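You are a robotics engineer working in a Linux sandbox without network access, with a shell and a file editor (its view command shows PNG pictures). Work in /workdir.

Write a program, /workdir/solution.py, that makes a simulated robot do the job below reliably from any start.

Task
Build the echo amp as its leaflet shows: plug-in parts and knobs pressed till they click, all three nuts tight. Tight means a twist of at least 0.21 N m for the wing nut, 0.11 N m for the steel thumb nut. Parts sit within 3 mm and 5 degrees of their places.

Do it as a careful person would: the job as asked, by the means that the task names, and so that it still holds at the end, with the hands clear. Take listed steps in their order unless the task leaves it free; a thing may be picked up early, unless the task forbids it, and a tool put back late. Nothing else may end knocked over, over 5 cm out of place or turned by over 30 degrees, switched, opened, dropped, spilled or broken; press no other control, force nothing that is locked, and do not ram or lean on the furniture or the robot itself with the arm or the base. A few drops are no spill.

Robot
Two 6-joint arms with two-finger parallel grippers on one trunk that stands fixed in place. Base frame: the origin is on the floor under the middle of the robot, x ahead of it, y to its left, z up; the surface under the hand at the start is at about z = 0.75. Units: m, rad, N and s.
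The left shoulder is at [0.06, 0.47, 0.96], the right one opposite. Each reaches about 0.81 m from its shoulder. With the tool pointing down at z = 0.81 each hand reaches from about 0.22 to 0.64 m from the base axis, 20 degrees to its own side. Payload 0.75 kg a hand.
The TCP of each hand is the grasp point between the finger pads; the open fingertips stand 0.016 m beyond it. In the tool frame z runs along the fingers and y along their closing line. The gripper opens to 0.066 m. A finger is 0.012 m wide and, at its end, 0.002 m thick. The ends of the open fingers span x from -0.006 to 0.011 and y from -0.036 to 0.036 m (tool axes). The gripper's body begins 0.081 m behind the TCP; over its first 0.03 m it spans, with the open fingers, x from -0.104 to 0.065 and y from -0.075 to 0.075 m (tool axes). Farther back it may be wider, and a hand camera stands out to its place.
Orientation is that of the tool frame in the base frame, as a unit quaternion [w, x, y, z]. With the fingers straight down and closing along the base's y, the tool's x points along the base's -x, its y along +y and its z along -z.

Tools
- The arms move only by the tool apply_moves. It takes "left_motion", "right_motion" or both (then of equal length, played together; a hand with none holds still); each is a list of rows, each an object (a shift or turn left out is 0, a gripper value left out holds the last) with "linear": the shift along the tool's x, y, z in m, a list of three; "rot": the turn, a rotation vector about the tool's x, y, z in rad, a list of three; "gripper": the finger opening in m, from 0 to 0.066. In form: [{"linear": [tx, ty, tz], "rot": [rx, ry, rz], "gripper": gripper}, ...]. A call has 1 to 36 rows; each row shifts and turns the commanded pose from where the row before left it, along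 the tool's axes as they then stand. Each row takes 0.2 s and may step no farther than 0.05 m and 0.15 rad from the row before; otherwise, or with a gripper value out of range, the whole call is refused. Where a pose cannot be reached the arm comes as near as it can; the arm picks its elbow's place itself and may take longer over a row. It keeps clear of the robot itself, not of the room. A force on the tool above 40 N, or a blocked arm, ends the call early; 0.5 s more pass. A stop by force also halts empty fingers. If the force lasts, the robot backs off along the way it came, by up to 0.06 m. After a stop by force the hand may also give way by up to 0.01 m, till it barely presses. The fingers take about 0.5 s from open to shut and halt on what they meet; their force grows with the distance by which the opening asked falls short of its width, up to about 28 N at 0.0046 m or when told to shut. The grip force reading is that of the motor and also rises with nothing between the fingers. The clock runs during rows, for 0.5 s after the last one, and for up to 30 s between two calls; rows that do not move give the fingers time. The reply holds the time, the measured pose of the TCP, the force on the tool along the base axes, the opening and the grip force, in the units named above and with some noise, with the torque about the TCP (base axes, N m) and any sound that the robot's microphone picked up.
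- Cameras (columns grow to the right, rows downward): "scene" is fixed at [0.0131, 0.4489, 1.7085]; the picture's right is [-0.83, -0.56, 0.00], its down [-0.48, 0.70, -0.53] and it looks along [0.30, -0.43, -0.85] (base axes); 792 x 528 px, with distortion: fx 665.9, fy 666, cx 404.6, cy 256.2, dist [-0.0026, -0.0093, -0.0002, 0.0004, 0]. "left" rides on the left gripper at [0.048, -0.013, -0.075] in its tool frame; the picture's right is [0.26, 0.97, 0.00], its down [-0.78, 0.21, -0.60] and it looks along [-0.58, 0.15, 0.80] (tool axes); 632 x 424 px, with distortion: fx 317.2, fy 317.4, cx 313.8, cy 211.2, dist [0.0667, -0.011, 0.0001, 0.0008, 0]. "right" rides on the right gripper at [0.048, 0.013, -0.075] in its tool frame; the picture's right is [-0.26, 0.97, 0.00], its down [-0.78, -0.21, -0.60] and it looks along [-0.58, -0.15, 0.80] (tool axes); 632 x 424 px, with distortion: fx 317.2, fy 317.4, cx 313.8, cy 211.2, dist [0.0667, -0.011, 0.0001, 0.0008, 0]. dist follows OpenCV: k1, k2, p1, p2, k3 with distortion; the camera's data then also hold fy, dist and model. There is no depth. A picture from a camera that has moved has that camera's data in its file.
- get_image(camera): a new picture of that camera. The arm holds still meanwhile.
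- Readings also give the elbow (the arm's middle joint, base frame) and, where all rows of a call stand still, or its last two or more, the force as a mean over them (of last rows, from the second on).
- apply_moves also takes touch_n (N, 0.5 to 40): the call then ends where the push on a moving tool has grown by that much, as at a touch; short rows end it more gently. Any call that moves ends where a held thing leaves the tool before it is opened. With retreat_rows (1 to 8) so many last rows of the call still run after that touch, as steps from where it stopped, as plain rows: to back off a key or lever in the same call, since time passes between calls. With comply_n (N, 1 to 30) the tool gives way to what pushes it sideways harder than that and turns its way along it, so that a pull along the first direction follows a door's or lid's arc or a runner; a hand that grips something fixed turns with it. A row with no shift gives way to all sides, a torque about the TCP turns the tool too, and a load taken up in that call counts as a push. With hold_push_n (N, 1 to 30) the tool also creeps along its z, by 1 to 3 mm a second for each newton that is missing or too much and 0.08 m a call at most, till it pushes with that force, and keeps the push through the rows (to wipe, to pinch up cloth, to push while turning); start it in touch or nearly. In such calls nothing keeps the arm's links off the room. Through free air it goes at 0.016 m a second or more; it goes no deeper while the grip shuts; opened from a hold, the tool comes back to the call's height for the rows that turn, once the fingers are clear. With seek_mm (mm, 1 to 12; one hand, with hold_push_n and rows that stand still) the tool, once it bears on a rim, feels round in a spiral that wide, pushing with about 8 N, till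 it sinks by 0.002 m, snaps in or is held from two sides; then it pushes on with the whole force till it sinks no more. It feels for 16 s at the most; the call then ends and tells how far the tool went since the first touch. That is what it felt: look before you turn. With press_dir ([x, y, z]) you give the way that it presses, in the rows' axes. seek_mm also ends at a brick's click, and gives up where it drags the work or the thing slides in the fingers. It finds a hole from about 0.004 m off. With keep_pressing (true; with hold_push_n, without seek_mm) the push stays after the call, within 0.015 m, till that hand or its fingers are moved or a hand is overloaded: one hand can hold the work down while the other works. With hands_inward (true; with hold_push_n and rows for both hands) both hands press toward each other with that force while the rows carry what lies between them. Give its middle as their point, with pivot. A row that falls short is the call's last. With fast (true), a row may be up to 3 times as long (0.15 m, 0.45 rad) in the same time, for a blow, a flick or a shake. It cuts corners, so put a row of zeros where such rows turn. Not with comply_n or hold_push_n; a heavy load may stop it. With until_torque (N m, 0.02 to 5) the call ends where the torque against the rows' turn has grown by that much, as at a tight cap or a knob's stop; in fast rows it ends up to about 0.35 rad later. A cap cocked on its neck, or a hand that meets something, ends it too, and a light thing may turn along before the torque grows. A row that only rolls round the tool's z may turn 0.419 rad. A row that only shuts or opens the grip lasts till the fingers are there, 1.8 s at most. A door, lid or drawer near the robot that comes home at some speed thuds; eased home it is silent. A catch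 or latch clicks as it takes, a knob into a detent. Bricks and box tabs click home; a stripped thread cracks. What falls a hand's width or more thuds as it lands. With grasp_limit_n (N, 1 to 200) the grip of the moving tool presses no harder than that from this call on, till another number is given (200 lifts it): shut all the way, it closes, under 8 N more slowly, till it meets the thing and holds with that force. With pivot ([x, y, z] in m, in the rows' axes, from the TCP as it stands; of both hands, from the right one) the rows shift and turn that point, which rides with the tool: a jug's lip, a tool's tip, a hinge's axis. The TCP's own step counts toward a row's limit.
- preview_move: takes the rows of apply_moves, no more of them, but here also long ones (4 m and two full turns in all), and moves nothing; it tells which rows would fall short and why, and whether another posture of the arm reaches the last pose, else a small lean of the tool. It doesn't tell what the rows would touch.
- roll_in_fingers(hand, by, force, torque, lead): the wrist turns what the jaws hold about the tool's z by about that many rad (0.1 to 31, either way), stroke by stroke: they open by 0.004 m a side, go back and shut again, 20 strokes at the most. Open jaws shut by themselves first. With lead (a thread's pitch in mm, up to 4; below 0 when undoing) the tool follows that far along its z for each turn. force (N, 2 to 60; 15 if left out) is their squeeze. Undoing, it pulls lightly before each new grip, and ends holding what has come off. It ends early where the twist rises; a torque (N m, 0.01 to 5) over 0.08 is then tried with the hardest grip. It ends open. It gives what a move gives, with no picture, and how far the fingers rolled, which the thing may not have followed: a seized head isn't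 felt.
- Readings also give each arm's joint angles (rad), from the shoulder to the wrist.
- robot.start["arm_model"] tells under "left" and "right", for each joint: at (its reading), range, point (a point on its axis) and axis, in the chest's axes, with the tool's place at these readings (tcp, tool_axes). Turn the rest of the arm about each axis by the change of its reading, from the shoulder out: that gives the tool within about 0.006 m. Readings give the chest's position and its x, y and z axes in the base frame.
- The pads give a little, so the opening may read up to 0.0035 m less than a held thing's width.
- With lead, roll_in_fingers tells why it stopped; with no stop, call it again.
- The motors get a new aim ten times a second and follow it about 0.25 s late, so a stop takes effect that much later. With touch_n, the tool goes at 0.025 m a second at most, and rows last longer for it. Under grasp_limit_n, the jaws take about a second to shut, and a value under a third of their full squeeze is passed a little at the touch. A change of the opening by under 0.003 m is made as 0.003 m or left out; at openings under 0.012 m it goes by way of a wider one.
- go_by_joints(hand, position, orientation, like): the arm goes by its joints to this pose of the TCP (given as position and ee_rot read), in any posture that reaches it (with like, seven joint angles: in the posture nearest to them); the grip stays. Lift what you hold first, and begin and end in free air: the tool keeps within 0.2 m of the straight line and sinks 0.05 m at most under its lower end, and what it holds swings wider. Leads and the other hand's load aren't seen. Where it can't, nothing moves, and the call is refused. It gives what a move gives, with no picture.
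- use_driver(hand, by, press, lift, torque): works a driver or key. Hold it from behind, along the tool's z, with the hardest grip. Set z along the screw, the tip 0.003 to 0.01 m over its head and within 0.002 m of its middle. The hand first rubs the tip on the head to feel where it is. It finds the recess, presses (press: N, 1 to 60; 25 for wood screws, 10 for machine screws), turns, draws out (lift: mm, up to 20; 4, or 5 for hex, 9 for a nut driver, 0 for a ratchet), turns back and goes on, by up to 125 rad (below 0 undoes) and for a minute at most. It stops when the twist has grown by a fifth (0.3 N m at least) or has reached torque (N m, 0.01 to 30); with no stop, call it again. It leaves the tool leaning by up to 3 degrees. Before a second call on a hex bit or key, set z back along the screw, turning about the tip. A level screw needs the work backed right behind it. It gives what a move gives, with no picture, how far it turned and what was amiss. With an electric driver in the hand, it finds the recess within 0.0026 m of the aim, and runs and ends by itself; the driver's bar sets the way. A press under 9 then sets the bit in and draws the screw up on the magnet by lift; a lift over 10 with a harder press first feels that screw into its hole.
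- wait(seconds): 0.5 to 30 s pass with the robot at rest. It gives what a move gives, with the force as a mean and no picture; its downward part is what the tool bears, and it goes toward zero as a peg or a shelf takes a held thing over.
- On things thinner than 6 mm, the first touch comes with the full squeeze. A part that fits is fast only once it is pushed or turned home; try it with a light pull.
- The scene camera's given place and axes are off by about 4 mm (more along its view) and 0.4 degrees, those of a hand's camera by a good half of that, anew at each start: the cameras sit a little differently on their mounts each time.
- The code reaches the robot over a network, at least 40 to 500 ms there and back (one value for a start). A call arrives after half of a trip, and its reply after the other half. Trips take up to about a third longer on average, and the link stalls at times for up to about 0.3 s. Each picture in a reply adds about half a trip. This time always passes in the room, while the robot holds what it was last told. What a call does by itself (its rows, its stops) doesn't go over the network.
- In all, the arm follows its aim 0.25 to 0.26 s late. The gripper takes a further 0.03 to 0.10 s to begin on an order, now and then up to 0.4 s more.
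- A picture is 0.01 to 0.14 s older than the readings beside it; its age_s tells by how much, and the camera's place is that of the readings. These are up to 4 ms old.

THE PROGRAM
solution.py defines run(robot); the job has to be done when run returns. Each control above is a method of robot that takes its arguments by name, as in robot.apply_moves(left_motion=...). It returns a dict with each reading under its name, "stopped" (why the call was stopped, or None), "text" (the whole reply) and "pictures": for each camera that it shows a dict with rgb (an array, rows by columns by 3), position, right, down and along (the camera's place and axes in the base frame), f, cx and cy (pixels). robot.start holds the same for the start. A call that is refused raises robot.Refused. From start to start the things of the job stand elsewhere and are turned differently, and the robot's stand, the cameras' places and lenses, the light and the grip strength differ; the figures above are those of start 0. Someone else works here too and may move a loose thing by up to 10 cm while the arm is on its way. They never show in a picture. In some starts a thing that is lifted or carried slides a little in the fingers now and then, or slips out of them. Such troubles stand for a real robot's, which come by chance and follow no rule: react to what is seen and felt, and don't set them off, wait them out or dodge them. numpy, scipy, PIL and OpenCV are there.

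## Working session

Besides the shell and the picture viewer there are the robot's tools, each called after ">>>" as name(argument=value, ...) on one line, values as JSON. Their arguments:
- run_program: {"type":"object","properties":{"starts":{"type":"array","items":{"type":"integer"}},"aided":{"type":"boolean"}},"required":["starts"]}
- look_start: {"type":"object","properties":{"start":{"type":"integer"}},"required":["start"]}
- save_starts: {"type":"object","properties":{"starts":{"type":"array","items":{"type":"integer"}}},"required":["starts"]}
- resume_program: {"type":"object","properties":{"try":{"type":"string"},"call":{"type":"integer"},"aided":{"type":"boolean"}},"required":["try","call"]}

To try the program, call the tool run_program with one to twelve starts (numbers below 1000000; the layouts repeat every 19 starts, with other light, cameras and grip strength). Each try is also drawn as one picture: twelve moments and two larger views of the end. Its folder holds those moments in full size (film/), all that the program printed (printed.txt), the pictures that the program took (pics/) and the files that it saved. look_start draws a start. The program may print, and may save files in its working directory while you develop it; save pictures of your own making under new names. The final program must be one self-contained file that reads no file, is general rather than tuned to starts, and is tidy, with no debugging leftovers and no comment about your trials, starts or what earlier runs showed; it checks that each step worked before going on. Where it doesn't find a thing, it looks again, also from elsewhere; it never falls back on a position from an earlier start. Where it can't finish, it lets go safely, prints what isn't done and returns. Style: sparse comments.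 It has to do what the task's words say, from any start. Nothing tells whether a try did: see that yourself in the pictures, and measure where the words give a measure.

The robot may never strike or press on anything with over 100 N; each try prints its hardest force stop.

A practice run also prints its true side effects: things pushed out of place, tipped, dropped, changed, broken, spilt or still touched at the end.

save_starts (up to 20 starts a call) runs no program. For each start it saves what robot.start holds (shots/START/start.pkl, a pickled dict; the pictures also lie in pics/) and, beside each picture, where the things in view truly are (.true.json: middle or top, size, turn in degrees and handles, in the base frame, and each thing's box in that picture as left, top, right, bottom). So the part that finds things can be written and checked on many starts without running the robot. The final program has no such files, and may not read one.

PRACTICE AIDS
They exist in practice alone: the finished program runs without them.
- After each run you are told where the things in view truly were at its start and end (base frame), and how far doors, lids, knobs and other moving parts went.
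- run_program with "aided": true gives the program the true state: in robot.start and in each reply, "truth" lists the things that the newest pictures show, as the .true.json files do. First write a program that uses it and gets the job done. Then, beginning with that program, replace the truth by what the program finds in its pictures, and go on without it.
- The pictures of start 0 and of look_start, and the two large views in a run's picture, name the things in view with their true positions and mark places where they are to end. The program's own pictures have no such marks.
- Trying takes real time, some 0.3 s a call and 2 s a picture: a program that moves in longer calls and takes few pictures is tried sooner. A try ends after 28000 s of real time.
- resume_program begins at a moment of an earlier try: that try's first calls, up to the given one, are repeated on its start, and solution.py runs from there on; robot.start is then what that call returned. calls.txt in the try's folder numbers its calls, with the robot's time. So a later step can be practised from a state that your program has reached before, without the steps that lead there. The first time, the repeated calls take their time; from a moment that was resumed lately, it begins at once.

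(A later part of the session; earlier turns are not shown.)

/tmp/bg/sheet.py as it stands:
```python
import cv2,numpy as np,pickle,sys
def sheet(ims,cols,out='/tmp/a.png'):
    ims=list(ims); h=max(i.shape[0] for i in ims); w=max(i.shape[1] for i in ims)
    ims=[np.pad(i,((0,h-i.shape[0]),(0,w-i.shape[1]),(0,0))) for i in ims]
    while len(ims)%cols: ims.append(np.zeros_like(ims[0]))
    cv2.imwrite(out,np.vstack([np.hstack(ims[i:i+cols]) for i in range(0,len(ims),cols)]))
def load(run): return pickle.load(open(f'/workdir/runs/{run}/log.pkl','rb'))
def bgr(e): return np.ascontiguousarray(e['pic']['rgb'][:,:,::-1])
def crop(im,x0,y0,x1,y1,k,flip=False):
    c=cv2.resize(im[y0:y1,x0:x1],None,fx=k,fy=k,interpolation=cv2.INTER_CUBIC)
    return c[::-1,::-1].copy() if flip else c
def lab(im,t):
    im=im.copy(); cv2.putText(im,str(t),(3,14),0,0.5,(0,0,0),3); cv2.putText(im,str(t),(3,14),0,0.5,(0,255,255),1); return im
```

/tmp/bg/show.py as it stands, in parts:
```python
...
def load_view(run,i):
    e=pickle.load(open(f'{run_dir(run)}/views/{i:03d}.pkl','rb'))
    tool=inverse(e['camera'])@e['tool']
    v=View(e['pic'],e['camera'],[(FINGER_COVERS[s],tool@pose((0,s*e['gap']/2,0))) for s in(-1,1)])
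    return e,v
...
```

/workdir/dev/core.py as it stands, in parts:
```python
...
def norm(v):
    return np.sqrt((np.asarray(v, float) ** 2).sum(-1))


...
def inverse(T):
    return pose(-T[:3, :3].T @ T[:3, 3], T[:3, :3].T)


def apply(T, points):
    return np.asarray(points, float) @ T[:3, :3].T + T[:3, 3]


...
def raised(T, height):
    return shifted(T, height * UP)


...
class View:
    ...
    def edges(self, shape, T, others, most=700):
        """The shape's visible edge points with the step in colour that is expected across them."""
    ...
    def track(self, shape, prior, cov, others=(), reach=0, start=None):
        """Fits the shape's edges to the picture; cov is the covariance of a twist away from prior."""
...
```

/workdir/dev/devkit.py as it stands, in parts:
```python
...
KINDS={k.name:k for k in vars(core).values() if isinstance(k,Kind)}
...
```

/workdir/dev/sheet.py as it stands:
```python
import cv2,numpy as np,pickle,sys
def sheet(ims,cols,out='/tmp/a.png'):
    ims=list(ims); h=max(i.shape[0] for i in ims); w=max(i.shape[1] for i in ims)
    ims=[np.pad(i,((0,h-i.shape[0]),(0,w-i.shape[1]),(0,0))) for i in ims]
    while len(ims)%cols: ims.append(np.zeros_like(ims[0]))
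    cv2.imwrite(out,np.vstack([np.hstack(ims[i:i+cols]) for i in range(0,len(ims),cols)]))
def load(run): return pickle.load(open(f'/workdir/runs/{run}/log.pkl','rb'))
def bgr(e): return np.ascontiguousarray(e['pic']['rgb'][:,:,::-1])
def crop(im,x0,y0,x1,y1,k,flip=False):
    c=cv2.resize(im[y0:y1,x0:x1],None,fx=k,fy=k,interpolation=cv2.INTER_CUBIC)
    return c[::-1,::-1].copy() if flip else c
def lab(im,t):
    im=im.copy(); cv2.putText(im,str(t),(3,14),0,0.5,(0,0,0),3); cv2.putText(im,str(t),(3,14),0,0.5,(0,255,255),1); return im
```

```bash
cd /workdir/dev; cat src/p9_bench.py | sed -n 260,500p
```

```text
        return self.costs(room, thing.kind, thing.T, 0.3, thing.askew).min()

    def clear_away(self, things, areas, waiting=()):
        """Puts things aside, off the areas that these sets of points span."""
        ground = self.ground.copy()
        for area in areas:
            Room.stamp(self.ground, area * (1, 1, 0) + (TABLE_Z + 0.5) * UP)
        try:
            for thing in things:
                self.lift(thing, None, waiting)
        finally:
            self.ground = ground

    def make_way(self, hood, T, waiting=()):
        """Puts aside the loose things that the hood would put out of reach at T."""
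        near = [thing for thing in self.loose() if thing not in (hood, *waiting) and norm(thing.place - T[:3, 3]) < 220]
        near = [thing for thing in near if self.ease(thing, [hood], [(hood.shape, T)]) > 5 and not thing.perched]
        self.clear_away([thing for thing in near if not waiting or self.plan(thing, None)],
                        [apply(T, hood.shape.footprint(30))], waiting)

    def unblock(self, thing, site, waiting):
        """Moves the loose things that keep the hand from a thing, or that lie where it has to be set down."""
        others = [other for other in self.loose() if other not in (thing, *waiting) and not other.perched]
        small = [other for other in others if other.kind is not HOOD]
        way = self.plan(thing, site, small) or self.plan(thing, site, others)
        if not way:
            return
        _, g, turned, stop = way
        hand = apply(thing.T @ turned @ thing.kind.tools[g], np.r_[BODY_POINTS, SHANK_POINTS * (1, 2, 1), SHANK_POINTS * (1, -2, 1)])
        areas = [np.r_[hand[hand[:, Z] < TABLE_Z + 100], thing.middle + 50 * YAWS[:, :3, X]]]
        areas += [] if stop is None else [apply(stop, thing.shape.footprint(20 if thing.kind is HOOD else 40))]
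        taken = np.zeros(Room.SIZE, np.float32)
        for area in areas:
            Room.stamp(taken, area)
        for other in sorted(others, key=lambda other: (other.kind is HOOD, norm(other.place - thing.place))):
            if taken[Room.cells(apply(other.T, other.shape.points))].any():
                self.clear_away([other], areas, (thing, *waiting))
                if self.plan(thing, site):
                    return

    def lift(self, thing, site, waiting=()):
        """Picks a thing up and, if it needs another grip, sets it down. Returns the arm that still holds it."""
        if not self.plan(thing, site):
            self.unblock(thing, site, waiting)
        if not thing.top_known and 1 < tilt_of(thing.T) < 2.5:
            self.find_top(thing)
        way = self.plan(thing, site)
        if way and thing.kind is HOOD and way[-1] is not None and not self.on_amp(thing):
            self.make_way(thing, way[-1], (thing, *waiting))
            way = self.plan(thing, site)
        if not way:
            raise Failed(f"no way to bring the {thing.name} to its place")
        arm, g, turned, stop = way
        print("PLAN", thing.name, arm.name, "grip", g, thing.kind.widths[g], "tilt", round(180 - tilt_of(thing.T @ turned @ thing.kind.tools[g]) / DEG), "at", thing.place.round(), "stop", None if stop is None else (stop[:3, 3].round(), round(tilt_of(stop) / DEG)), round(self.total, 1))  # DEV
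        thing.local, grip = thing.local @ turned, thing.kind.grips[g]
        if stop is None and thing.shape.radius > 50:
            self.travel(arm, raised(site.T @ grip.T, 45), 66)
            if not self.bearings(self.view(arm), arm):
                raise Failed("the amp is not where it was")
        self.take(arm, thing, grip)
        arm.rise(20)
        self.check_grip(arm)
        if stop is None:
            return arm
        self.set_down(arm, stop)
        thing.regrasps += 1
        return None

    def fetch(self, thing, site):
        """Gets the thing into a hand that can bring it to its site. Returns that arm."""
        for _ in range(7):
            hides_amp = thing.kind is HOOD and self.on_amp(thing)
            arm = self.lift(thing, None if hides_amp else site)
            if arm:
                return arm
        raise Failed(f"the {thing.name} could not be regrasped")

    def enter(self, arm, site):
        """Lines the held part up over its site and lowers it in, feeling around if it does not go."""
        thing = arm.held
        tools = site.T @ site.kind.turns @ inverse(thing.local)
        awkward = grasp_costs(self.room(), arm, tools, arm.hold.width, 1.0)
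        roll = joints_for(shifted(tools, -arm.shoulder))[0][:, 5]
        site.local = site.local @ site.kind.turns[(np.minimum(awkward, 50) + 0.1 * np.abs(roll + 1.5 * (site.torque > 0))).argmin()]

        def goal(height, side=0):
            return shifted(site.T @ inverse(thing.local), side + (site.entry + height) * UP)

        def sunk():
            return site.entry - site.miss(thing)[1]

        for height in (60 if thing.kind is HOOD else 25, 70):
            self.travel(arm, goal(height))
            self.check_grip(arm, True)
            if self.amp_seen or thing.shape.radius > 50:
                break
        else:
            raise Failed("the amp is not where it was")
        bias = np.zeros(3)
        for attempt in range(10):
            side = 0.45 * np.sqrt(max(attempt - 1, 0)) * about(Z, 2.4 * attempt)[:, X]
            for landing in range(5):
                arm.land(goal(3, side + bias))
                if not landing:
                    self.check_grip(arm, True)
                off = apply(thing.T, site.keys) - apply(goal(3, side + bias) @ thing.local, site.keys)
                if norm(off[:, :2]).max() < site.play * (1 + landing / 5):
                    break
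            before = site.miss(thing)  # DEV
            arm.sink(4.5 - sunk())
            for depth in (-np.inf, 0.8):
                if depth < sunk() < 2.2:
                    arm.go(arm.aim + arm.lean_on(-3 * UP, thing.place))
            print("   enter", attempt, landing, np.round(before, 2), np.round(site.miss(thing), 2), bias.round(1), arm.force)  # DEV
            if sunk() < 0.8:
                bias = np.clip(bias + 0.5 * (site.T[:3, 3] + side - thing.place) * (1, 1, 0), -2, 2)
            elif sunk() < 2.2 and site.clicks and attempt > 1 and thing.kind is not KNOB:
                self.press(arm, thing.place, (7, 10, 13))
            if sunk() > 2.2 or "snap" in arm.heard:
                return
        raise Failed(f"the {thing.name} does not go in")

    def press(self, arm, point, forces):
        """Bears down harder and harder till a part is heard to click or something gives."""
        q, level = arm.aim, arm.place[Z]
        with suppress(Stopped):
            for force in forces:
                if "snap" in arm.heard or arm.place[Z] < level - 2.5:
                    break
                arm.go(q + arm.lean_on(-force * UP, point))
                print("   press", force, arm.force, round(arm.place[Z] - level, 1), arm.heard)  # DEV

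    def insert(self, thing, site):
        """Brings a part to its site. A nut is left in the fingers, on the start of its thread."""
        arm = self.fetch(thing, site)
        site.arm, arm.heard, gap = arm, "", arm.gap
        self.enter(arm, site)
        if site.torque:
            arm.sink(site.miss(thing)[1] - 4)
            return site.adopt(thing, 5, THREADED)
        if "snap" not in arm.heard:
            arm.sink(site.miss(thing)[1] + 0.5)
            self.press(arm, thing.place, (7, 10, 13, 16) if site.clicks else (3,))
        if site.clicks and "snap" not in arm.heard:
            self.check_grip(arm, True)
            if "snap" not in arm.heard and (abs(arm.gap - gap) > 1.5 or site.miss(thing)[0] > 4):
                raise Failed(f"the {thing.name} has slipped off its socket")
        if not site.clicks and site.miss(thing)[1] > 4:
            raise Failed(f"the {thing.name} does not go down to its seat")
        site.part, thing.mounted = thing, True
        print("   seat", np.round(site.miss(thing), 2))  # DEV
        site.done = site.clicks and "snap" in arm.heard
        arm.relax()
        self.chassis.loosen(JOLTED * (1 + site.miss(thing)[0] ** 2))
        self.let_go(arm, site.base)
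        site.adopt(thing, 0, SEATED)
        seen = self.look(arm, thing, SLIPPED, True)
        sideways, height = site.miss(thing)
        print("   left", seen, np.round(site.miss(thing), 2))  # DEV
        site.done = "snap" in arm.heard if site.clicks else seen and sideways < 3 and height < 2

    def push_home(self, site):
        """Presses on the top of a part that stands in its socket, with the fingertips."""
        thing, kind = site.part, site.kind
        top = thing.shape.high[Z] * UP
        lengthwise = (kind.widths == kind.widths[kind.fines == 0].max()) & (tilt_of(kind.tools) > 2)
        grips = (kind.turns[:, None] @ kind.tools[lengthwise]).reshape(-1, 4, 4)
        grips = shifted(grips, top - (grips @ (PINCH[X], 0, TIP, 1))[:, :3])
        room, tools = self.room([thing]), thing.T @ grips
        costs = np.array([grasp_costs(room, arm, tools, -3, 2.0) + 0.01 * norm((tools - arm.T)[:, :3, Y]) + arm.parked
                          for arm in self.arms])
        a, g = np.unravel_index(costs.argmin(), costs.shape)
        arm, grip = self.arms[a], grips[g]
        self.travel(arm, raised(thing.T @ grip, 25), 0 if kind.shape.high[:2].max() < 11 else 12)
        if not self.look(arm, thing, SLIPPED, True) or site.miss(thing)[0] > 4:
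            site.disown()
            raise Failed(f"the {thing.name} is not in its socket")
        self.settle(arm, raised(thing.T @ grip, 4), 1.2, 2)
        arm.heard = ""
        arm.sink(4.5)
        self.press(arm, apply(thing.T, top), (10, 14, 18))
        arm.rise(30)
        site.done |= "snap" in arm.heard
        self.chassis.loosen(JOLTED)

    def nut_grip(self, site, ahead):
        """The tool's pose at the start of a stroke, with the nut so far ahead of the roll axis."""
        nut, arm, winged = site.part, site.arm, site.kind is WING
        heading = joints_for(shifted(pose(nut.place, DOWN), -arm.shoulder))[0][5] + 1.45
        R = about(Z, heading + winged * wrap(yaw_of(nut.T) - heading, np.pi)) @ DOWN
        height = site.miss(nut)[1]
        return pose(nut.place + (TIP + (4.5 - height if winged else 3.8 - height / 2)) * UP - ahead * R[:, X], R)

    def screw(self, site):
        """Turns a nut home in strokes. A wing nut is tight at its torque, a round one once the fingers have slipped on it."""
        nut, arm, winged = site.part, site.arm, site.kind is WING
        opening, free, proof, rubs = 48 if winged else 34, [], 0.0, False
        if not arm.held:
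            self.travel(arm, raised(self.nut_grip(site, 0), 25), opening)
            if not self.look(arm, nut, SLIPPED, True) and self.amp_seen:
                site.disown()
                self.lose(nut, "is not on its thread")
        for stroke in range(32):
            height = site.miss(nut)[1]
            near_seat = height < (2 if rubs else 1)
            if not arm.held:
                self.settle(arm, self.nut_grip(site, 2.5 if near_seat else 0.8), 1.0, 0.7)
                arm.grip(0)
                if arm.gap < 9:
                    raise Failed(f"the grip missed the {nut.name}")
                arm.held = nut
            nut.attach(arm)
            start, roll, idle = arm.aim, arm.q[5], np.mean(free) if free else 0.1
            if winged:
                extra = arm.twist(np.pi, 0.45, idle + 1.45 * site.torque) - idle
                proof += 0.5 * (near_seat and extra[-1] >= 1.45 * site.torque)
            else:
                extra = (arm.twist(1.8, 0.3) if near_seat else arm.twist(np.pi, 0.45, idle + 1.1 * site.torque)) - idle
                proof += near_seat * max(extra.mean() - 0.02, 0) / (2.2 * site.torque)
            free += list(extra + idle) if stroke and height > 2 else []
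            rubs, turned, arm.held = extra[-3:].mean() > 0.06, arm.q[5] - roll, None
            site.adopt(nut, max(height - turned / 7.3, 0), THREADED + winged * spread(0, (0, 0, 15)))
            self.chassis.loosen(4 * JOLTED)
            arm.grip(opening)
            if not stroke or height < 2:
                self.look(arm, nut, at_amp=True)
            arm.rise(8)
            arm.go(np.r_[arm.aim[:5], start[5]])
            if not self.look(arm, nut, at_amp=True) and not self.amp_seen:
                raise Failed("the amp is not where it was")
            print("   stroke", stroke, np.round(site.miss(nut), 1), round(idle, 3), (extra * 100).round(), round(proof, 2), TRUE(self, nut))  # DEV
            if proof >= 1:
                site.done = True
                return arm.rise(30)
        raise Failed(f"the {nut.name} does not tighten")
```

```bash
cd /workdir/dev; cat show.py; python3 show.py 067_start250 c 116 117 118 119 120 121 122 123
```

```text
import sys;sys.path.insert(0,'/workdir/dev')
from devkit import *
from sheet import sheet,lab
def run_dir(n): return sorted(glob.glob(f'/workdir/runs/{int(n):03d}_*'))[0] if str(n).isdigit() else glob.glob(f'/workdir/runs/{n}*')[0]
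def load_view(run,i):
    e=pickle.load(open(f'{run_dir(run)}/views/{i:03d}.pkl','rb'))
    tool=inverse(e['camera'])@e['tool']
    v=View(e['pic'],e['camera'],[(FINGER_COVERS[s],tool@pose((0,s*e['gap']/2,0))) for s in(-1,1)])
    return e,v
def overlay(e,v,k=1.,box=None,dots=True):
    im=cv2.resize(np.clip(v.rgb*v.gain,0,255).astype(np.uint8)[:,:,::-1],None,fx=k,fy=k,interpolation=cv2.INTER_CUBIC).copy()
    bodies=[(KINDS[n].shape,T) for n,T,_ in e['things']]
    if dots:
        for i,(s,T) in enumerate(bodies):
            if not v.shows(apply(T,s.middle),s.radius): continue
            l,t,sure=v.edges(s,T,bodies[:i]+bodies[i+1:],3000)
            if len(l):
                for p in v.project(apply(T,l)): cv2.circle(im,tuple(((p+.5)*k-.5).round().astype(int)),1 if k>2.9 else 0,(255,0,255),-1)
        for s in(-1,1):
            for p in v.project(apply(e['tool']@pose((0,s*e['gap']/2,0)),FINGERS[s].edges[:,:3])): cv2.circle(im,tuple(((p+.5)*k-.5).round().astype(int)),0,(255,255,0),-1)
    if box is not None: im=im[int(box[1]*k):int(box[3]*k),int(box[0]*k):int(box[2]*k)]
    return im[::-1,::-1].copy()
if __name__=='__main__':
    a=sys.argv[1:];run=a[0];mode=a[1];ids=[int(x) for x in a[2:]]
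    k,box,cols={'f':(.78,None,3),'F':(1.18,None,2),'c':(2,(190,30,440,250),3),'C':(3,(190,30,440,250),2),'s':(1.5,(190,30,440,250),4)}[mode[0]]
    sheet([lab(overlay(*load_view(run,i),k,box,'n' not in mode),i) for i in ids],cols)
```

View /tmp/a.png

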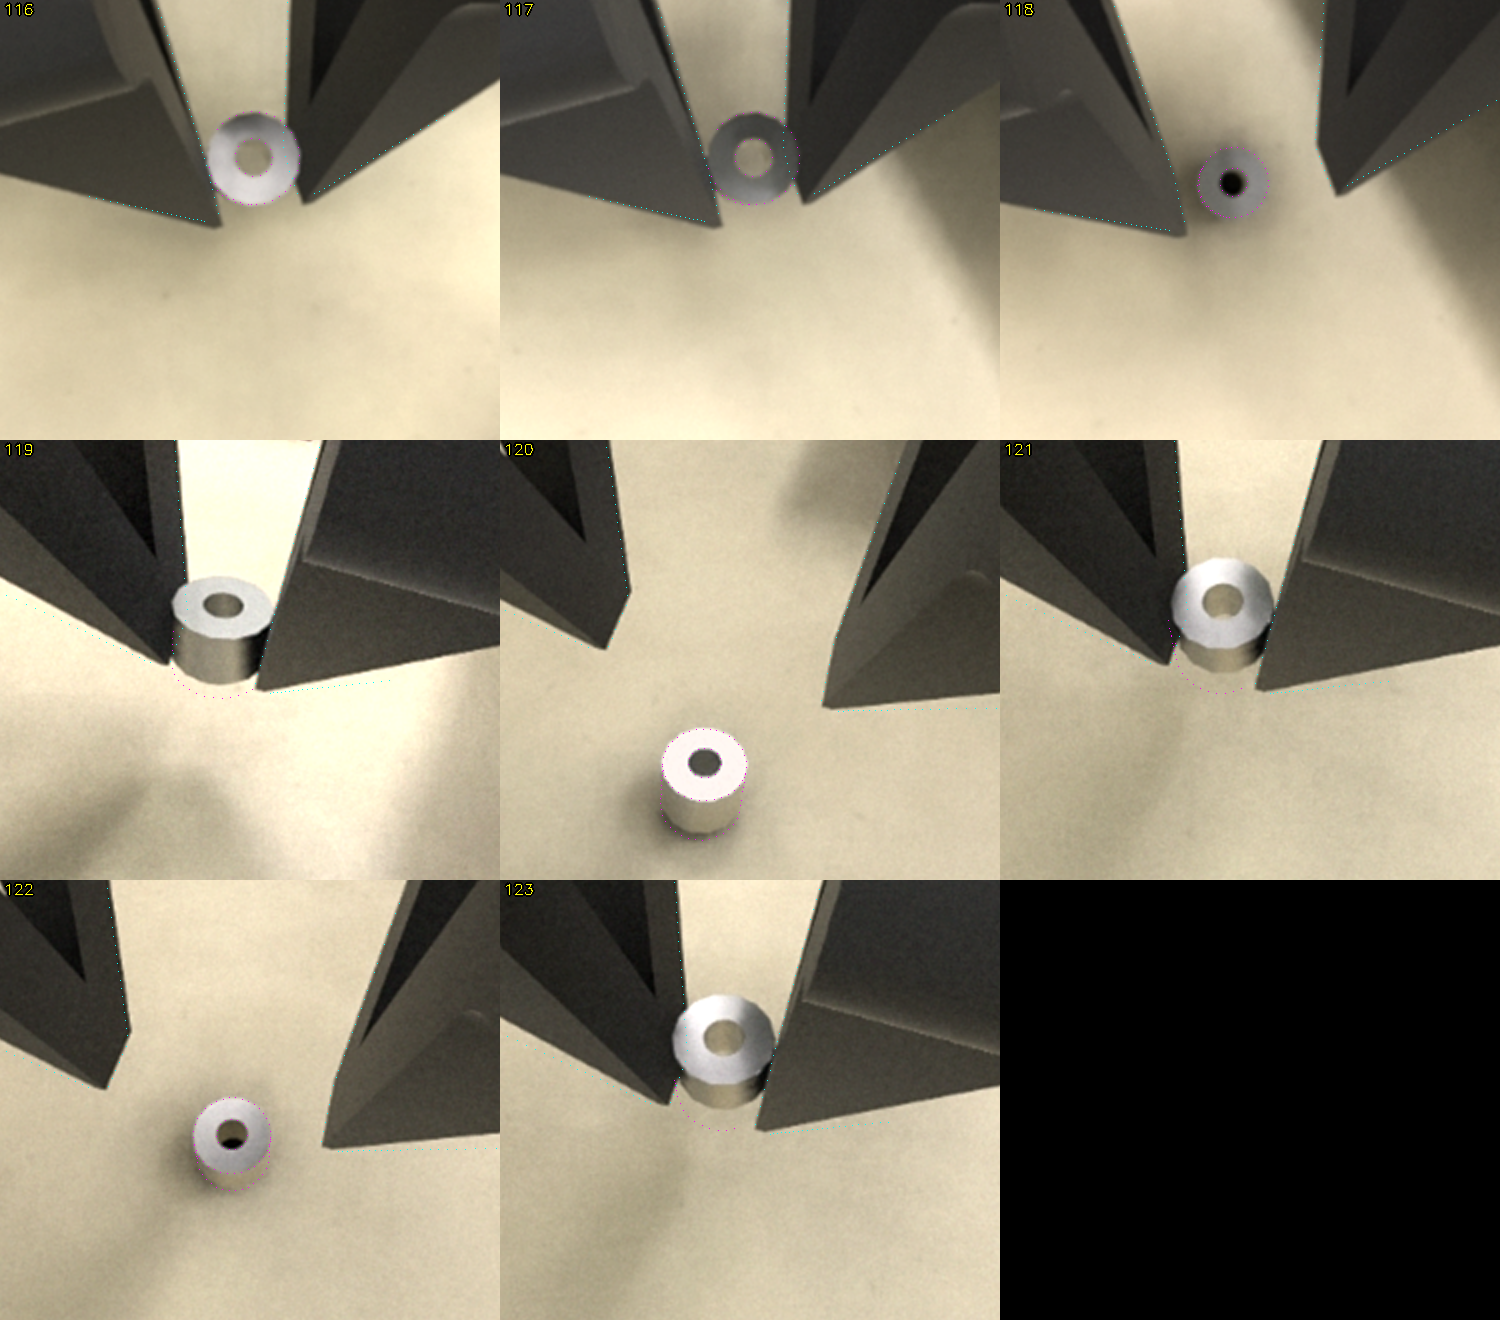

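```bash
cd /workdir/dev; cat src/p3_vision.py
```

```text
# ---------------------------------------------------------------- seeing

# Stresses differences of hue over those of brightness, which shadows make too.
HUES = np.float32(np.eye(3) - 0.67 * np.outer(unit(BENCH[:3]), unit(BENCH[:3])))


def shade(rgb):
    """Two hues and the brightness of colours, as logarithms against the table's."""
    logs = np.log((np.asarray(rgb, np.float32)[..., :3] + 14) / (np.float32(BENCH[:3]) + 14))
    return logs @ np.float32([[1, 0, 1 / 3], [-1, -1, 1 / 3], [0, 1, 1 / 3]])


def strangeness(shades):
    """From 0 for bare table, lit or in shadow, to 1 for anything else."""
    light = np.maximum(shades[..., 2] - 0.15, 0) / 0.08 + np.maximum(-0.55 - shades[..., 2], 0) / 0.2
    return 1 - np.exp(-(((shades[..., 0] / 0.04) ** 2 + (shades[..., 1] / 0.06) ** 2) ** 2 + light ** 2))


def likeness(shades, colour):
    """How well shades of a picture pass for a colour."""
    colour = np.asarray(colour, np.float32)
    own, mirrors = shade(colour), colour[..., 3] > 0
    hue = np.where(mirrors, 0.16, 0.13 + 0.3 * np.hypot(own[..., 0], own[..., 1]))
    off = shades - own
    light = np.where(mirrors, np.where(off[..., 2] > 0, 0.2, 1.1), 0.65)
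    return np.exp(-(off[..., 0] ** 2 + off[..., 1] ** 2) / hue ** 2 - (off[..., 2] / light) ** 2)


def pixel_grid(columns, rows):
    return np.stack(np.meshgrid(columns, rows), -1).astype(np.float32)


class Lens:
    def __init__(self, picture):
        self.focal = np.array([picture["f"], picture.get("fy", picture["f"])], float)
        self.centre = np.array([picture["cx"], picture["cy"]], float)
        self.dist = np.array(picture.get("dist", np.zeros(5)), float)
        self.size = np.array(picture["rgb"].shape[1::-1])

    def bend(self, n):
        k1, k2, p1, p2, k3 = self.dist
        x, y = n[..., 0], n[..., 1]
        r2 = np.minimum(x * x + y * y, 3.0)
        gain = 1 + r2 * (k1 + r2 * (k2 + r2 * k3))
        return np.stack([x * gain + 2 * p1 * x * y + p2 * (r2 + 2 * x * x),
                         y * gain + 2 * p2 * x * y + p1 * (r2 + 2 * y * y)], -1)

    def project(self, points):
        return self.bend(points[..., :2] / np.maximum(points[..., 2:], 1.0)) * self.focal + self.centre

    def rays(self, pixels):
        target = (np.asarray(pixels, float) - self.centre) / self.focal
        n = target
        for _ in range(4):
            n = n + target - self.bend(n)
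        return unit(np.concatenate([n, np.ones_like(n[..., :1])], -1))

    def inside(self, pixels, margin=2):
        return ((pixels > margin) & (pixels < self.size - 1 - margin)).all(-1)


def sample(image, pixels):
    pixels = np.asarray(pixels, np.float32)
    return cv2.remap(image, pixels[..., 0], pixels[..., 1], cv2.INTER_LINEAR, borderMode=cv2.BORDER_CONSTANT)


class Fit:
    """A pose found in a picture, with what the picture alone tells about it."""

    def __init__(self, T, info=None, pull=None, share=0.0, count=0):
        self.T, self.share, self.count = T, share, count
        self.info = np.zeros((6, 6)) if info is None else info
        self.pull = np.zeros(6) if pull is None else pull


class View:
    """A picture, the pose of its camera and the bodies (shape, pose) of the hand that took it."""

    def __init__(self, picture, camera, own=(), gain=None):
        self.lens, self.camera, self.own = Lens(picture), camera, list(own)
        self.rgb = np.ascontiguousarray(picture["rgb"], np.uint8)
        self.gain = self.balance(gain)
        self.slopes = [cv2.Scharr(self.rgb, cv2.CV_16S, dx, 1 - dx) for dx in (1, 0)]

    def balance(self, usual):
        """The gains that give the table its known colour. They stay near the camera's usual ones, if those are known."""
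        pixels = pixel_grid(*(np.arange(4, size, 8) for size in self.lens.size))
        x, y, _ = self.on_level(pixels, TABLE_Z).T
        colours = self.rgb[4::8, 4::8][((x > TABLE_EDGE) & (x < 560) & (y > -540) & (y < 430)).T]
        gain, tolerances = (np.ones(3, np.float32), (0.16, 0.08, 0.04)) if usual is None else (usual, (0.045, 0.03))
        for tolerance in tolerances:
            shades = shade(colours * gain)
            bare = (norm(shades[:, :2]) < tolerance) & (shades[:, 2] > -0.6)
            if bare.sum() > 200:
                gain = gain * np.float32(BENCH[:3] / np.median(colours[bare] * gain, axis=0))
        return gain

    def shades(self, pixels):
        return shade(sample(self.rgb, pixels) * self.gain)

    def project(self, points):
        return self.lens.project(apply(inverse(self.camera), points))

    def rays(self, pixels):
        return self.lens.rays(pixels) @ self.camera[:3, :3].T

    def on_level(self, pixels, z):
        rays, eye = self.rays(pixels), self.camera[:3, 3]
        return eye + rays * (z - eye[2]) / np.minimum(rays[..., 2:], -1e-3)

    def shows(self, point, radius=0.0):
        local = apply(inverse(self.camera), point)
        return local[Z] > 20 and self.lens.inside(self.lens.project(local), -radius * self.lens.focal[0] / local[Z])

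    def hand_bodies(self):
        return [(shape, self.camera @ T) for shape, T in self.own]

    def cover(self, bodies):
        """Marks the pixels that these bodies or the hand cover."""
        mask = np.zeros(self.lens.size[::-1], np.uint8)
        for shape, T in list(bodies) + self.hand_bodies():
            for hull in shape.hulls if self.shows(apply(T, shape.middle), 1.7 * shape.radius) else ():
                cv2.fillConvexPoly(mask, cv2.convexHull(self.project(apply(T, hull)).round().astype(np.int32)), 1)
        return mask

    def render(self, rays, bodies):
        """Along each ray: the distance, the index of the body (-1 for the table) and its colour."""
        eye = self.camera[:3, 3]
        depth, index = np.full(len(rays), 1e5), np.full(len(rays), -1)
        colour = np.tile(np.array(BENCH, float), (len(rays), 1))
        for k, (shape, T) in enumerate(bodies):
            offset = apply(T, shape.middle) - eye
            near = np.nonzero(offset @ offset - (rays @ offset) ** 2 < shape.radius ** 2)[0]
            if len(near):
                i, t, solid, normal = shape.cast(apply(inverse(T), eye), rays[near] @ T[:3, :3])
                front = t < depth[near[i]]
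                i = near[i[front]]
                depth[i], index[i], colour[i] = t[front], k, shape.colours[solid[front]]
                colour[i, :3] *= np.where(colour[i, 3] < 0, 0.9, 0.76 + 0.24 * normal[front] @ T[2, :3])[:, None]
        return depth, index, colour

    def normals(self, points, tangents):
        pixels = self.project(points)
        step = self.project(points + 0.1 * tangents) - pixels
        return pixels, unit(step[:, ::-1] * (1, -1)), 10 * norm(step)

    def edges(self, shape, T, others, most=700):
        """The shape's visible edge points with the step in colour that is expected across them."""
        eye = self.camera[:3, 3]
        local, tangents = shape.outline(apply(inverse(T), eye))
        points = apply(T, local)
        pixels, normals, scale = self.normals(points, tangents @ T[:3, :3].T)
        lot = np.arange(len(points)) * 0.6180339887 % 1
        ahead = (points - eye) @ self.camera[:3, 2] > 20
        keep = np.nonzero(ahead & self.lens.inside(pixels) & (lot < scale * shape.step / 2.5))[0]
        bodies = [(shape, T)] + list(others) + self.hand_bodies()
        depth = self.render(unit(points[keep] - eye), bodies)[0]
        keep = keep[depth > norm(points[keep] - eye) - 0.6]
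        keep = keep[np.argsort(lot[keep])[:most]]
        sides = pixels[keep] + normals[keep] * np.array([1.0, -1.0])[:, None, None]
        depth, index, colour = self.render(self.rays(sides.reshape(-1, 2)), bodies)
        depth, index, colour = depth.reshape(2, -1), index.reshape(2, -1), colour.reshape(2, -1, 4)
        step = colour[0, :, :3] - colour[1, :, :3]
        floor = (index < 0).any(0) & (self.on_level(pixels[keep], TABLE_Z)[:, X] < TABLE_EDGE)
        vague = floor | (colour[..., 3].max(0) > 0) | ((index > len(others)).any(0) & (norm(step) < 110))
        hidden = ((index > 0) & (depth < norm(points[keep] - eye) - 2)).any(0)
        good = (norm(step) > 8) & ~hidden
        sure = np.where(vague | (norm(step) < 45), 0, norm(step) / (norm(step @ HUES) ** 2 + 1))[:, None] * (step @ HUES)
        self.kept = keep[good]  # DEV
        return local[keep[good]], tangents[keep[good]], sure[good]

    def response(self, pixels, normals, sure):
        """Strength of the expected edge at pixels (edges by places by 2)."""
        slope = sum(sample(s, pixels) * n[:, None, None] for s, n in zip(self.slopes, normals.T.astype(np.float32)))
        slope *= self.gain / 32
        hues = slope @ HUES
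        size, hue_size = (np.sqrt(np.einsum("npc,npc->np", s, s)) for s in (slope, hues))
        signed = np.einsum("npc,nc->np", hues, sure.astype(np.float32))
        return np.where(sure.any(1)[:, None], np.maximum(1.4 * signed - 0.4 * hue_size * norm(sure)[:, None], 0), size)

    def best_shift(self, pixels, normals, sure, reach):
        """The shift in the picture, within reach pixels, under which the edges match best."""
        pick = np.arange(0, len(pixels), max(1, len(pixels) // 110))
        pixels, normals, sure = pixels[pick], normals[pick], sure[pick]
        steps = np.arange(-reach, reach + 0.1, 1.5 if reach < 25 else 2.0)
        shifts = np.stack(np.meshgrid(steps, steps), -1).reshape(-1, 2)
        shifts = shifts[norm(shifts) <= reach]
        spots = pixels[:, None] + shifts
        strength = self.response(spots, normals, sure)
        across = self.response(spots, normals[:, ::-1] * (1, -1), 0 * sure)
        strength = np.maximum(strength - 0.6 * across, 0)
        score = (strength / (strength + 8)).mean(0) * (1 - 0.1 * (norm(shifts) / reach) ** 2)
        return shifts[score.argmax()], score.max()

    def jacobian(self, points, origin):
        """How pixels move under a twist about origin."""
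        local = apply(inverse(self.camera), points)
        n = local[:, :2] / local[:, 2:]
        axes = self.camera[:3, :3].T
        scale = self.lens.focal * (1 + 2 * self.lens.dist[0] * (n ** 2).sum(1, keepdims=True)) / local[:, 2:]
        by_shift = (axes[:2] - n[..., None] * axes[2]) * scale[..., None]
        return np.concatenate([by_shift, np.cross((points - origin)[:, None], by_shift)], 2)

    def track(self, shape, prior, cov, others=(), reach=0, start=None):
        """Fits the shape's edges to the picture; cov is the covariance of a twist away from prior."""
        T = prior if start is None else start
        stiffness = np.linalg.inv(cov + spread(0.01, 0.005))
        fit = Fit(T)
        for radius in ([0] if reach else []) + ([8.0] if reach > 12 and shape.radius > 50 else []) + [4.0, 2.5, 1.6]:
            if radius != 1.6:
                local, tangents, sure = self.edges(shape, T, others, 700 if radius == 2.5 else 300)
            if len(local) < 8:
                return Fit(T)
            points = apply(T, local)
            pixels, normals, _ = self.normals(points, tangents @ T[:3, :3].T)
            J = self.jacobian(points, T[:3, 3])
            away = twist_between(prior, T)
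            if not radius:
                shift, _ = self.best_shift(pixels, normals, sure, reach)
                J = J.reshape(-1, 6) / np.sqrt(len(local))
                want = np.tile(shift, len(local)) / np.sqrt(len(local))
                T = nudged(T, np.linalg.solve(J.T @ J + stiffness, J.T @ want - stiffness @ away))
                continue
            J = np.einsum("nc,ncj->nj", normals, J)
            offsets = np.arange(-radius - 0.5, radius + 0.6, 0.5)
            strength = self.response(pixels[:, None] + offsets[:, None] * normals[:, None], normals, sure)
            left, mid, right = strength[:, :-2], strength[:, 1:-1], strength[:, 2:]
            peaks = np.where((mid >= left) & (mid > right), mid / (mid + 8), 0)
            places = offsets[1:-1] + 0.25 * (right - left) / np.maximum(2 * mid - left - right, 1e-3)
            twist, rows = np.zeros(6), np.arange(len(local))
            for width in np.linspace(radius, 0.35 * radius, 5):
                miss = places - (J @ twist)[:, None]
                merit = peaks ** 2 / (1 + (miss / width) ** 2) ** 2
                best = merit.argmax(1)
                weight, found = 2 * merit[rows, best], np.where(peaks[rows, best] > 0, places[rows, best], 0)
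                info, pull = J.T @ (J * weight[:, None]), J.T @ (weight * found)
                twist = np.linalg.solve(info + stiffness, pull - stiffness @ away)
            T = nudged(T, twist)
            matched = (np.abs(found - J @ twist) < 1.0) & (peaks[rows, best] > 0.3)
            share = np.average(matched, weights=np.where(sure.any(1), 1, 0.4))
            fit = Fit(T, info, pull - info @ twist, share, int(matched.sum()))
            fit.debug = (self.kept, pixels + normals * found[:, None], normals, weight, matched)  # DEV
        return fit
```

```bash
cd /workdir/dev; sed -n 1,215p src/p8_world.py
```

```text
# ---------------------------------------------------------------- the table and its things

LYING = np.diag(np.r_[1, 1, 0.3, 0.6 * DEG, 0.6 * DEG, 3 * DEG] ** 2)
PROPPED = spread((1, 1, 3), (2, 2, 3))
ASKEW = spread(3, 5)
UNCALIBRATED = spread((15, 15, 12), (4, 4, 6))
ROUGH = spread((6, 6, 1.5), (0.5, 0.5, 8))
SLIPPED = spread((3, 3, 3), (5, 5, 3))
NUDGED = spread((4, 4, 0.3), (0.5, 0.5, 6))
JOLTED = spread((0.7, 0.7, 0), (0, 0, 0.25))
SHOVED = spread((4, 4, 0), (0, 0, 2))
SET_DOWN = spread((1.5, 1.5, 0.3), (0.4, 0.4, 3))
HAULED = spread((3, 3, 1), (0.1, 0.1, 2))
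SEATED = spread((0.6, 0.6, 0.2), (0.25, 0.25, 1))
THREADED = spread((0.3, 0.3, 0.5), (0.3, 0.3, 1))
REGRASP = 3.0
LARGE_MARKS, SMALL_MARKS = (HOOD, MAIN, CHASSIS), (TONE, NUT, KNOB)
IN_HAND = spread((1.5, 0.6, 1.0), (1, 2, 1.5))
FINGERS = {side: finger_shape(side, 0) for side in (-1, 1)}
FINGER_COVERS = {side: finger_shape(side, 1.0) for side in (-1, 1)}


class Thing(Frame):
    def __init__(self, kalman, kind, T, cov):
        super().__init__(kalman, None, T, cov)
        self.kind, self.shape, self.name, self.mounted = kind, kind.shape, kind.name, kind is CHASSIS
        self.top_known, self.two_way = not kind.badge, kind.lies or tilt_of(T) > 1
        self.regrasps, self.askew, self.fit = 0, False, None

    @property
    def middle(self):
        return apply(self.T, self.shape.middle)

    @property
    def perched(self):
        return not self.parent and self.kind.perch > 2 and self.place[Z] > TABLE_Z + 2 and tilt_of(self.T) < 0.3


class Site:
    """Where a part belongs: on which other site, how high above its seat it enters, and which points must line up."""

    def __init__(self, kind, under, place, entry=0.0, keys=((0, 0, 0),), play=0.6, clicks=False, torque=0.0):
        self.kind, self.under, self.local, self.entry = kind, under, pose(place), entry
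        self.keys, self.play, self.clicks, self.torque = np.array(keys, float), play, clicks, torque
        self.part, self.arm, self.done = None, None, False

    @property
    def base(self):
        return self.under.part

    @property
    def T(self):
        return (self.base or self.under).T @ self.local

    def miss(self, thing):
        """How far the thing's key points are off sideways, and how high above the seat."""
        off = apply(inverse(self.T) @ thing.T, self.keys) - self.keys
        return norm(off[:, :2]).max(), off[:, Z].mean()

    def adopt(self, part, height, cov):
        """From now on the part rides on the amp, so high above its seat."""
        self.part, part.mounted = part, True
        part.reset(self.base, self.local @ pose((0, 0, height), about(Z, yaw_of(inverse(self.T) @ part.T))), cov)

    def disown(self):
        """Counts the part as loose again."""
        self.part.attach(None)
        self.part.mounted, self.part = False, None


def leaflet(chassis):
    """The sites in the order of the leaflet's steps."""
    def socket(kind, x, y, *_, **options):
        return Site(kind, main, (x, y, 1.6), 4.7, clicks=True, **options)

    root = Site(CHASSIS, None, (0, 0, 0))
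    root.part = chassis
    tone = Site(TONE, root, (0, -46, 30), 8.5, [(-71, 6, 0), (71, 6, 0)], 0.8)
    main = Site(MAIN, root, (34, 30, 17.1), 8.5, [(-53, -22, 0), (53, -22, 0)], 0.8)
    return [Site(RING, root, (*POST, 7), 46), Site(DISC, root, (*POST, 33), 20),
            Site(WING, root, (*POST, 41.7), 11.3, torque=0.21), tone, main,
            socket(FUSE, *SOCKETS["fuse"]), socket(RELAY, *SOCKETS["relay"]), *(socket(CAP, *at) for at in CAP_SOCKETS),
            socket(SINK, *SOCKETS["sink"], keys=[(-20, 0, 0), (20, 0, 0)]),
            socket(BLUE_MODULE, *SOCKETS["blue"]), socket(RED_MODULE, *SOCKETS["red"]),
            Site(HOOD, root, (0, 0, 7), 15.4, [(*at, 0) for at in STUDS], 0.9),
            *(Site(NUT, root, (*at, 61), 11, torque=0.11) for at in STUDS),
            *(Site(KNOB, tone, (x, 0, 33), 11, clicks=True) for x, _ in SHAFTS)]


class World:
    """The table with its things, as far as the cameras have shown them."""

    def __init__(self, robot):
        self.robot, self.kalman, self.things = robot, Filter(), []
        self.arms = [Arm(robot, self.kalman, name) for name in HANDS]
        self.ground, self.searched = np.full(Room.SIZE, TABLE_Z, np.float32), PLAN[..., X] < 660
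        self.sites, self.origins, self.lost, self.counts, self.in_vain, self.amp_seen = [], {}, {}, 0, 0, False

    @property
    def chassis(self):
        return self.things[0]

    def other(self, arm):
        return self.arms[arm is self.arms[0]]

    def add(self, kind, T, cov):
        self.things.append(Thing(self.kalman, kind, T, cov))
        return self.things[-1]

    def forget(self, thing):
        """Strikes a loose thing off, so that it is looked for anew."""
        self.things.remove(thing)
        self.lost[thing.kind] = thing.place

    def lose(self, thing, how):
        if not thing.mounted:
            self.forget(thing)
        raise Failed(f"the {thing.name} {how}")

    def all_of(self, kind):
        return [thing for thing in self.things if thing.kind is kind]

    def loose(self):
        return [thing for thing in self.things if not thing.mounted and not thing.parent]

    def on_amp(self, thing):
        points = apply(inverse(self.chassis.T) @ thing.T, thing.shape.points)
        return (np.abs(points[:, :2]) < CHASSIS.shape.high[:2] - 5).all(1).any()

    def bodies(self, without=()):
        return [(thing.shape, thing.T) for thing in self.things if thing not in without]

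    def room(self, without=()):
        return Room(self.ground, [(t.shape, t.T) for t in self.things if t not in without and t.parent not in self.arms])

    def view(self, arm, picture=None):
        picture = picture or arm.picture()
        tool = inverse(arm.camera.local)
        own = [(FINGER_COVERS[side], tool @ pose((0, side * arm.gap / 2, 0))) for side in (-1, 1)]
        return View(picture, arm.camera.T, own, arm.gain)

    def fit(self, view, H, shape, T, others, doubt=0):
        cov = self.kalman.doubt(H) + doubt
        J = view.jacobian(apply(T, shape.middle)[None], T[:3, 3])[0]
        reach = min(3 * np.sqrt(np.linalg.eigvalsh(J @ cov @ J.T).max()), 45)
        return view.track(shape, T, cov, others, reach if reach > 4 else 0)

    def accept(self, view, arm, H, T, fit, floor):
        soften = np.linalg.inv(np.eye(6) + fit.info @ floor)
        self.kalman.update(H, soften @ fit.info, soften @ (fit.info @ twist_between(T, fit.T) + fit.pull))
        view.camera = arm.camera.T

    def measure(self, view, arm, thing, doubt=None, least=0.55):
        """Fits a known thing to the picture and, if it matches, learns from that. With doubt, it may have shifted."""
        if not view.shows(thing.middle, thing.shape.radius):
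            return False
        T, others = thing.T, [(t.shape, t.T) for t in self.things if t is not thing]
        if thing.kind in (BLUE_MODULE, RED_MODULE) and thing.perched:
            others.append((RACK, T))
        H = thing.against(arm.camera)
        mover = self.chassis if doubt is SHOVED else thing
        fit = self.fit(view, H, thing.shape, T, others)
        if doubt is not None and fit.share < 0.9:
            A = lever(mover.place, thing.place)
            fits = [self.fit(view, H, thing.shape, T, others, A @ doubt @ A.T)]
            fits += [view.track(thing.shape, T, self.kalman.doubt(H) + doubt, others, start=raised(T, -sag))
                     for sag in (0, 4, 8, 12) if thing is arm.held]
            unsure = 85 if thing.kind is WING else 28 * (thing is arm.held and arm.hold.fine >= MAKESHIFT)
            fits += [view.track(thing.shape, swivelled(T, thing.shape, turn * DEG), self.kalman.doubt(H) + doubt, others)
                     for turn in range(-84, 85, 14) if 0 < abs(turn) <= unsure]
            wider = max(fits, key=lambda fit: fit.share * min(fit.count, 30))
            if wider.share > max(fit.share + 0.08, 0.55) and wider.count > 60 * (doubt is SHOVED):
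                fit = wider
        thing.fit = fit
        if fit.share < (0.4 if thing is arm.held else least) or fit.count < 15:
            return False
        step = twist_between(T, fit.T)
        surprise = (step @ fit.info @ step - 2 * np.trace(fit.info @ self.kalman.doubt(H))) / fit.count - 0.7
        if doubt is not None and surprise > 0:
            mover.loosen(doubt * min(surprise / 25, 1))
        size, ray = thing.shape.radius, thing.middle - view.camera[:3, 3]
        floor = spread(0.12, 0.15 / size / DEG)
        floor[:3, :3] += np.outer(ray, ray) * ((0.5 if thing is arm.held else 0.2) / size) ** 2
        self.accept(view, arm, H, T, fit, floor)
        return True

    def measure_fingers(self, arm, picture=None):
        view = self.view(arm, picture)
        view.own = []
        for side in (-1, 1):
            T = arm.T @ pose((0, side * arm.gap / 2, 0))
            H = arm.against(arm.camera, T[:3, 3])
            fit = self.fit(view, H, FINGERS[side], T, [])
            if fit.share > 0.6:
                self.accept(view, arm, H, T, fit, spread(0.3, 0.3))

    def bearings(self, view, arm, but=None):
        """Measures parts of the amp, which may have slid as a whole. Tells whether one was seen."""
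        seen = False
        for kind in LARGE_MARKS + SMALL_MARKS:
            for mark in self.all_of(kind):
                if mark.mounted and mark is not but:
                    seen |= self.measure(view, arm, mark, SHOVED if kind in LARGE_MARKS and not seen else None)
        return seen

    def look(self, arm, thing, doubt=None, at_amp=False):
        """Measures a thing in a new picture, and the amp too if asked. Tells whether the thing was seen."""
        view = self.view(arm)
        self.amp_seen = at_amp and self.bearings(view, arm, thing)
        return self.measure(view, arm, thing, doubt)

    def recall(self, shot):
        """The view of an earlier picture, from where its camera is now believed to have been."""
        arm, reply, picture = shot
        arm.take_in(reply)
```

```bash
cd /workdir/dev; cat > _t.py <<'EOF'
from show import *
for i in (116,119,121,123,125,127):
    e,v=load_view('067_start250',i)
    bodies=[(KINDS[n].shape,T) for n,T,_ in e['things']]
    k=min(range(len(bodies)),key=lambda k:norm(bodies[k][1][:3,3]-e['tool'][:3,3]))
    s,T=bodies[k]; oth=bodies[:k]+bodies[k+1:]
    print(i,e['things'][k][0],'local',apply(inverse(e['tool'])@T,s.middle).round(1),'gap',e['gap'],'gain',v.gain.round(2))
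    l,t,sure=v.edges(s,T,oth)
    print('  edges',len(l))
    for up in (-2,0,1,2,3,4):
        f=v.track(s,T,IN_HAND+SLIPPED,oth,start=raised(T,up))
        print('   ',up,round(f.share,2),f.count,apply(inverse(e['tool'])@f.T,s.middle).round(1))
EOF
python3 _t.py; grep -n "NUT" src/p2_parts.py
```

```text
116 thumb nut local [ 0.7 -0.3 12.3] gap 12.9 gain [1.18 1.16 1.15]
  edges 53
    -2 1.0 47 [ 0.8 -0.4 12.6]
    0 1.0 47 [ 0.8 -0.4 12.6]
    1 1.0 53 [ 0.5 -0.5 12.6]
    2 1.0 54 [ 0.5 -0.5 12.7]
    3 1.0 53 [ 0.5 -0.5 12.6]
    4 1.0 55 [ 0.5 -0.5 12.6]
119 thumb nut local [ 1.7  0.  14.1] gap 12.7 gain [1.38 1.33 1.33]
  edges 17
    -2 0.38 8 [ 3.4 -0.6 14.8]
    0 0.47 7 [ 0.3  0.1 13.5]
    1 1.0 10 [ 0.1  0.5 13.5]
    2 1.0 10 [ 0.1  0.5 13.5]
    3 1.0 10 [ 0.1  0.5 13.5]
    4 0.0 0 [ 0.1  0.  10.4]
121 thumb nut local [ 1.8  0.  12.6] gap 12.7 gain [1.17 1.13 1.12]
  edges 21
    -2 0.47 7 [ 2.   0.7 12.5]
    0 0.38 5 [ 2.1 -0.6 13. ]
    1 0.58 7 [ 2.   0.8 12.5]
    2 0.42 5 [ 2.   0.7 12.5]
    3 0.33 4 [ 1.7  0.7 12.4]
    4 0.42 5 [ 1.5 -0.1 12.6]
123 thumb nut local [ 1.1  0.  12.9] gap 12.7 gain [1.11 1.07 1.06]
  edges 14
    -2 0.17 2 [ 1.6  0.4 12.9]
    0 0.27 3 [ 1.3  0.9 12.7]
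    1 0.12 1 [ 0.9  0.4 12.7]
    2 0.22 2 [ 0.9  0.8 12.6]
    3 0.0 0 [1.1 0.  9.9]
    4 0.0 0 [1.1 0.  8.9]
125 thumb nut local [ 1.  -0.  12.2] gap 12.7 gain [1.21 1.17 1.15]
  edges 11
    -2 0.62 8 [ 1.8 -0.7 12.9]
    0 0.0 0 [ 1.1 -0.5 12.3]
    1 0.0 0 [-1.4  1.3 10.9]
    2 0.0 0 [ 1.  -0.  10.2]
    3 0.0 0 [ 1.  -0.   9.2]
    4 0.0 0 [ 1.  -0.   8.2]
127 thumb nut local [ 1.   0.  12.6] gap 12.7 gain [1.22 1.17 1.16]
  edges 11
    -2 0.4 6 [ 2.3 -0.4 13.1]
    0 0.0 0 [ 0.4  0.5 12.5]
    1 0.0 0 [ 0.4  0.4 12.3]
    2 0.0 0 [ 1.  -0.  10.6]
    3 0.0 0 [ 1.  -0.   9.6]
    4 0.0 0 [ 1.  -0.   8.6]
298:NUT = Kind("thumb nut", nut_shape(), 24, [Pinch((0, 0, 6.5), 0, 14)], falls=[(X, 90)], ahead=1.0)
303:       KNOB: 4, WING: 1, NUT: 2}
```

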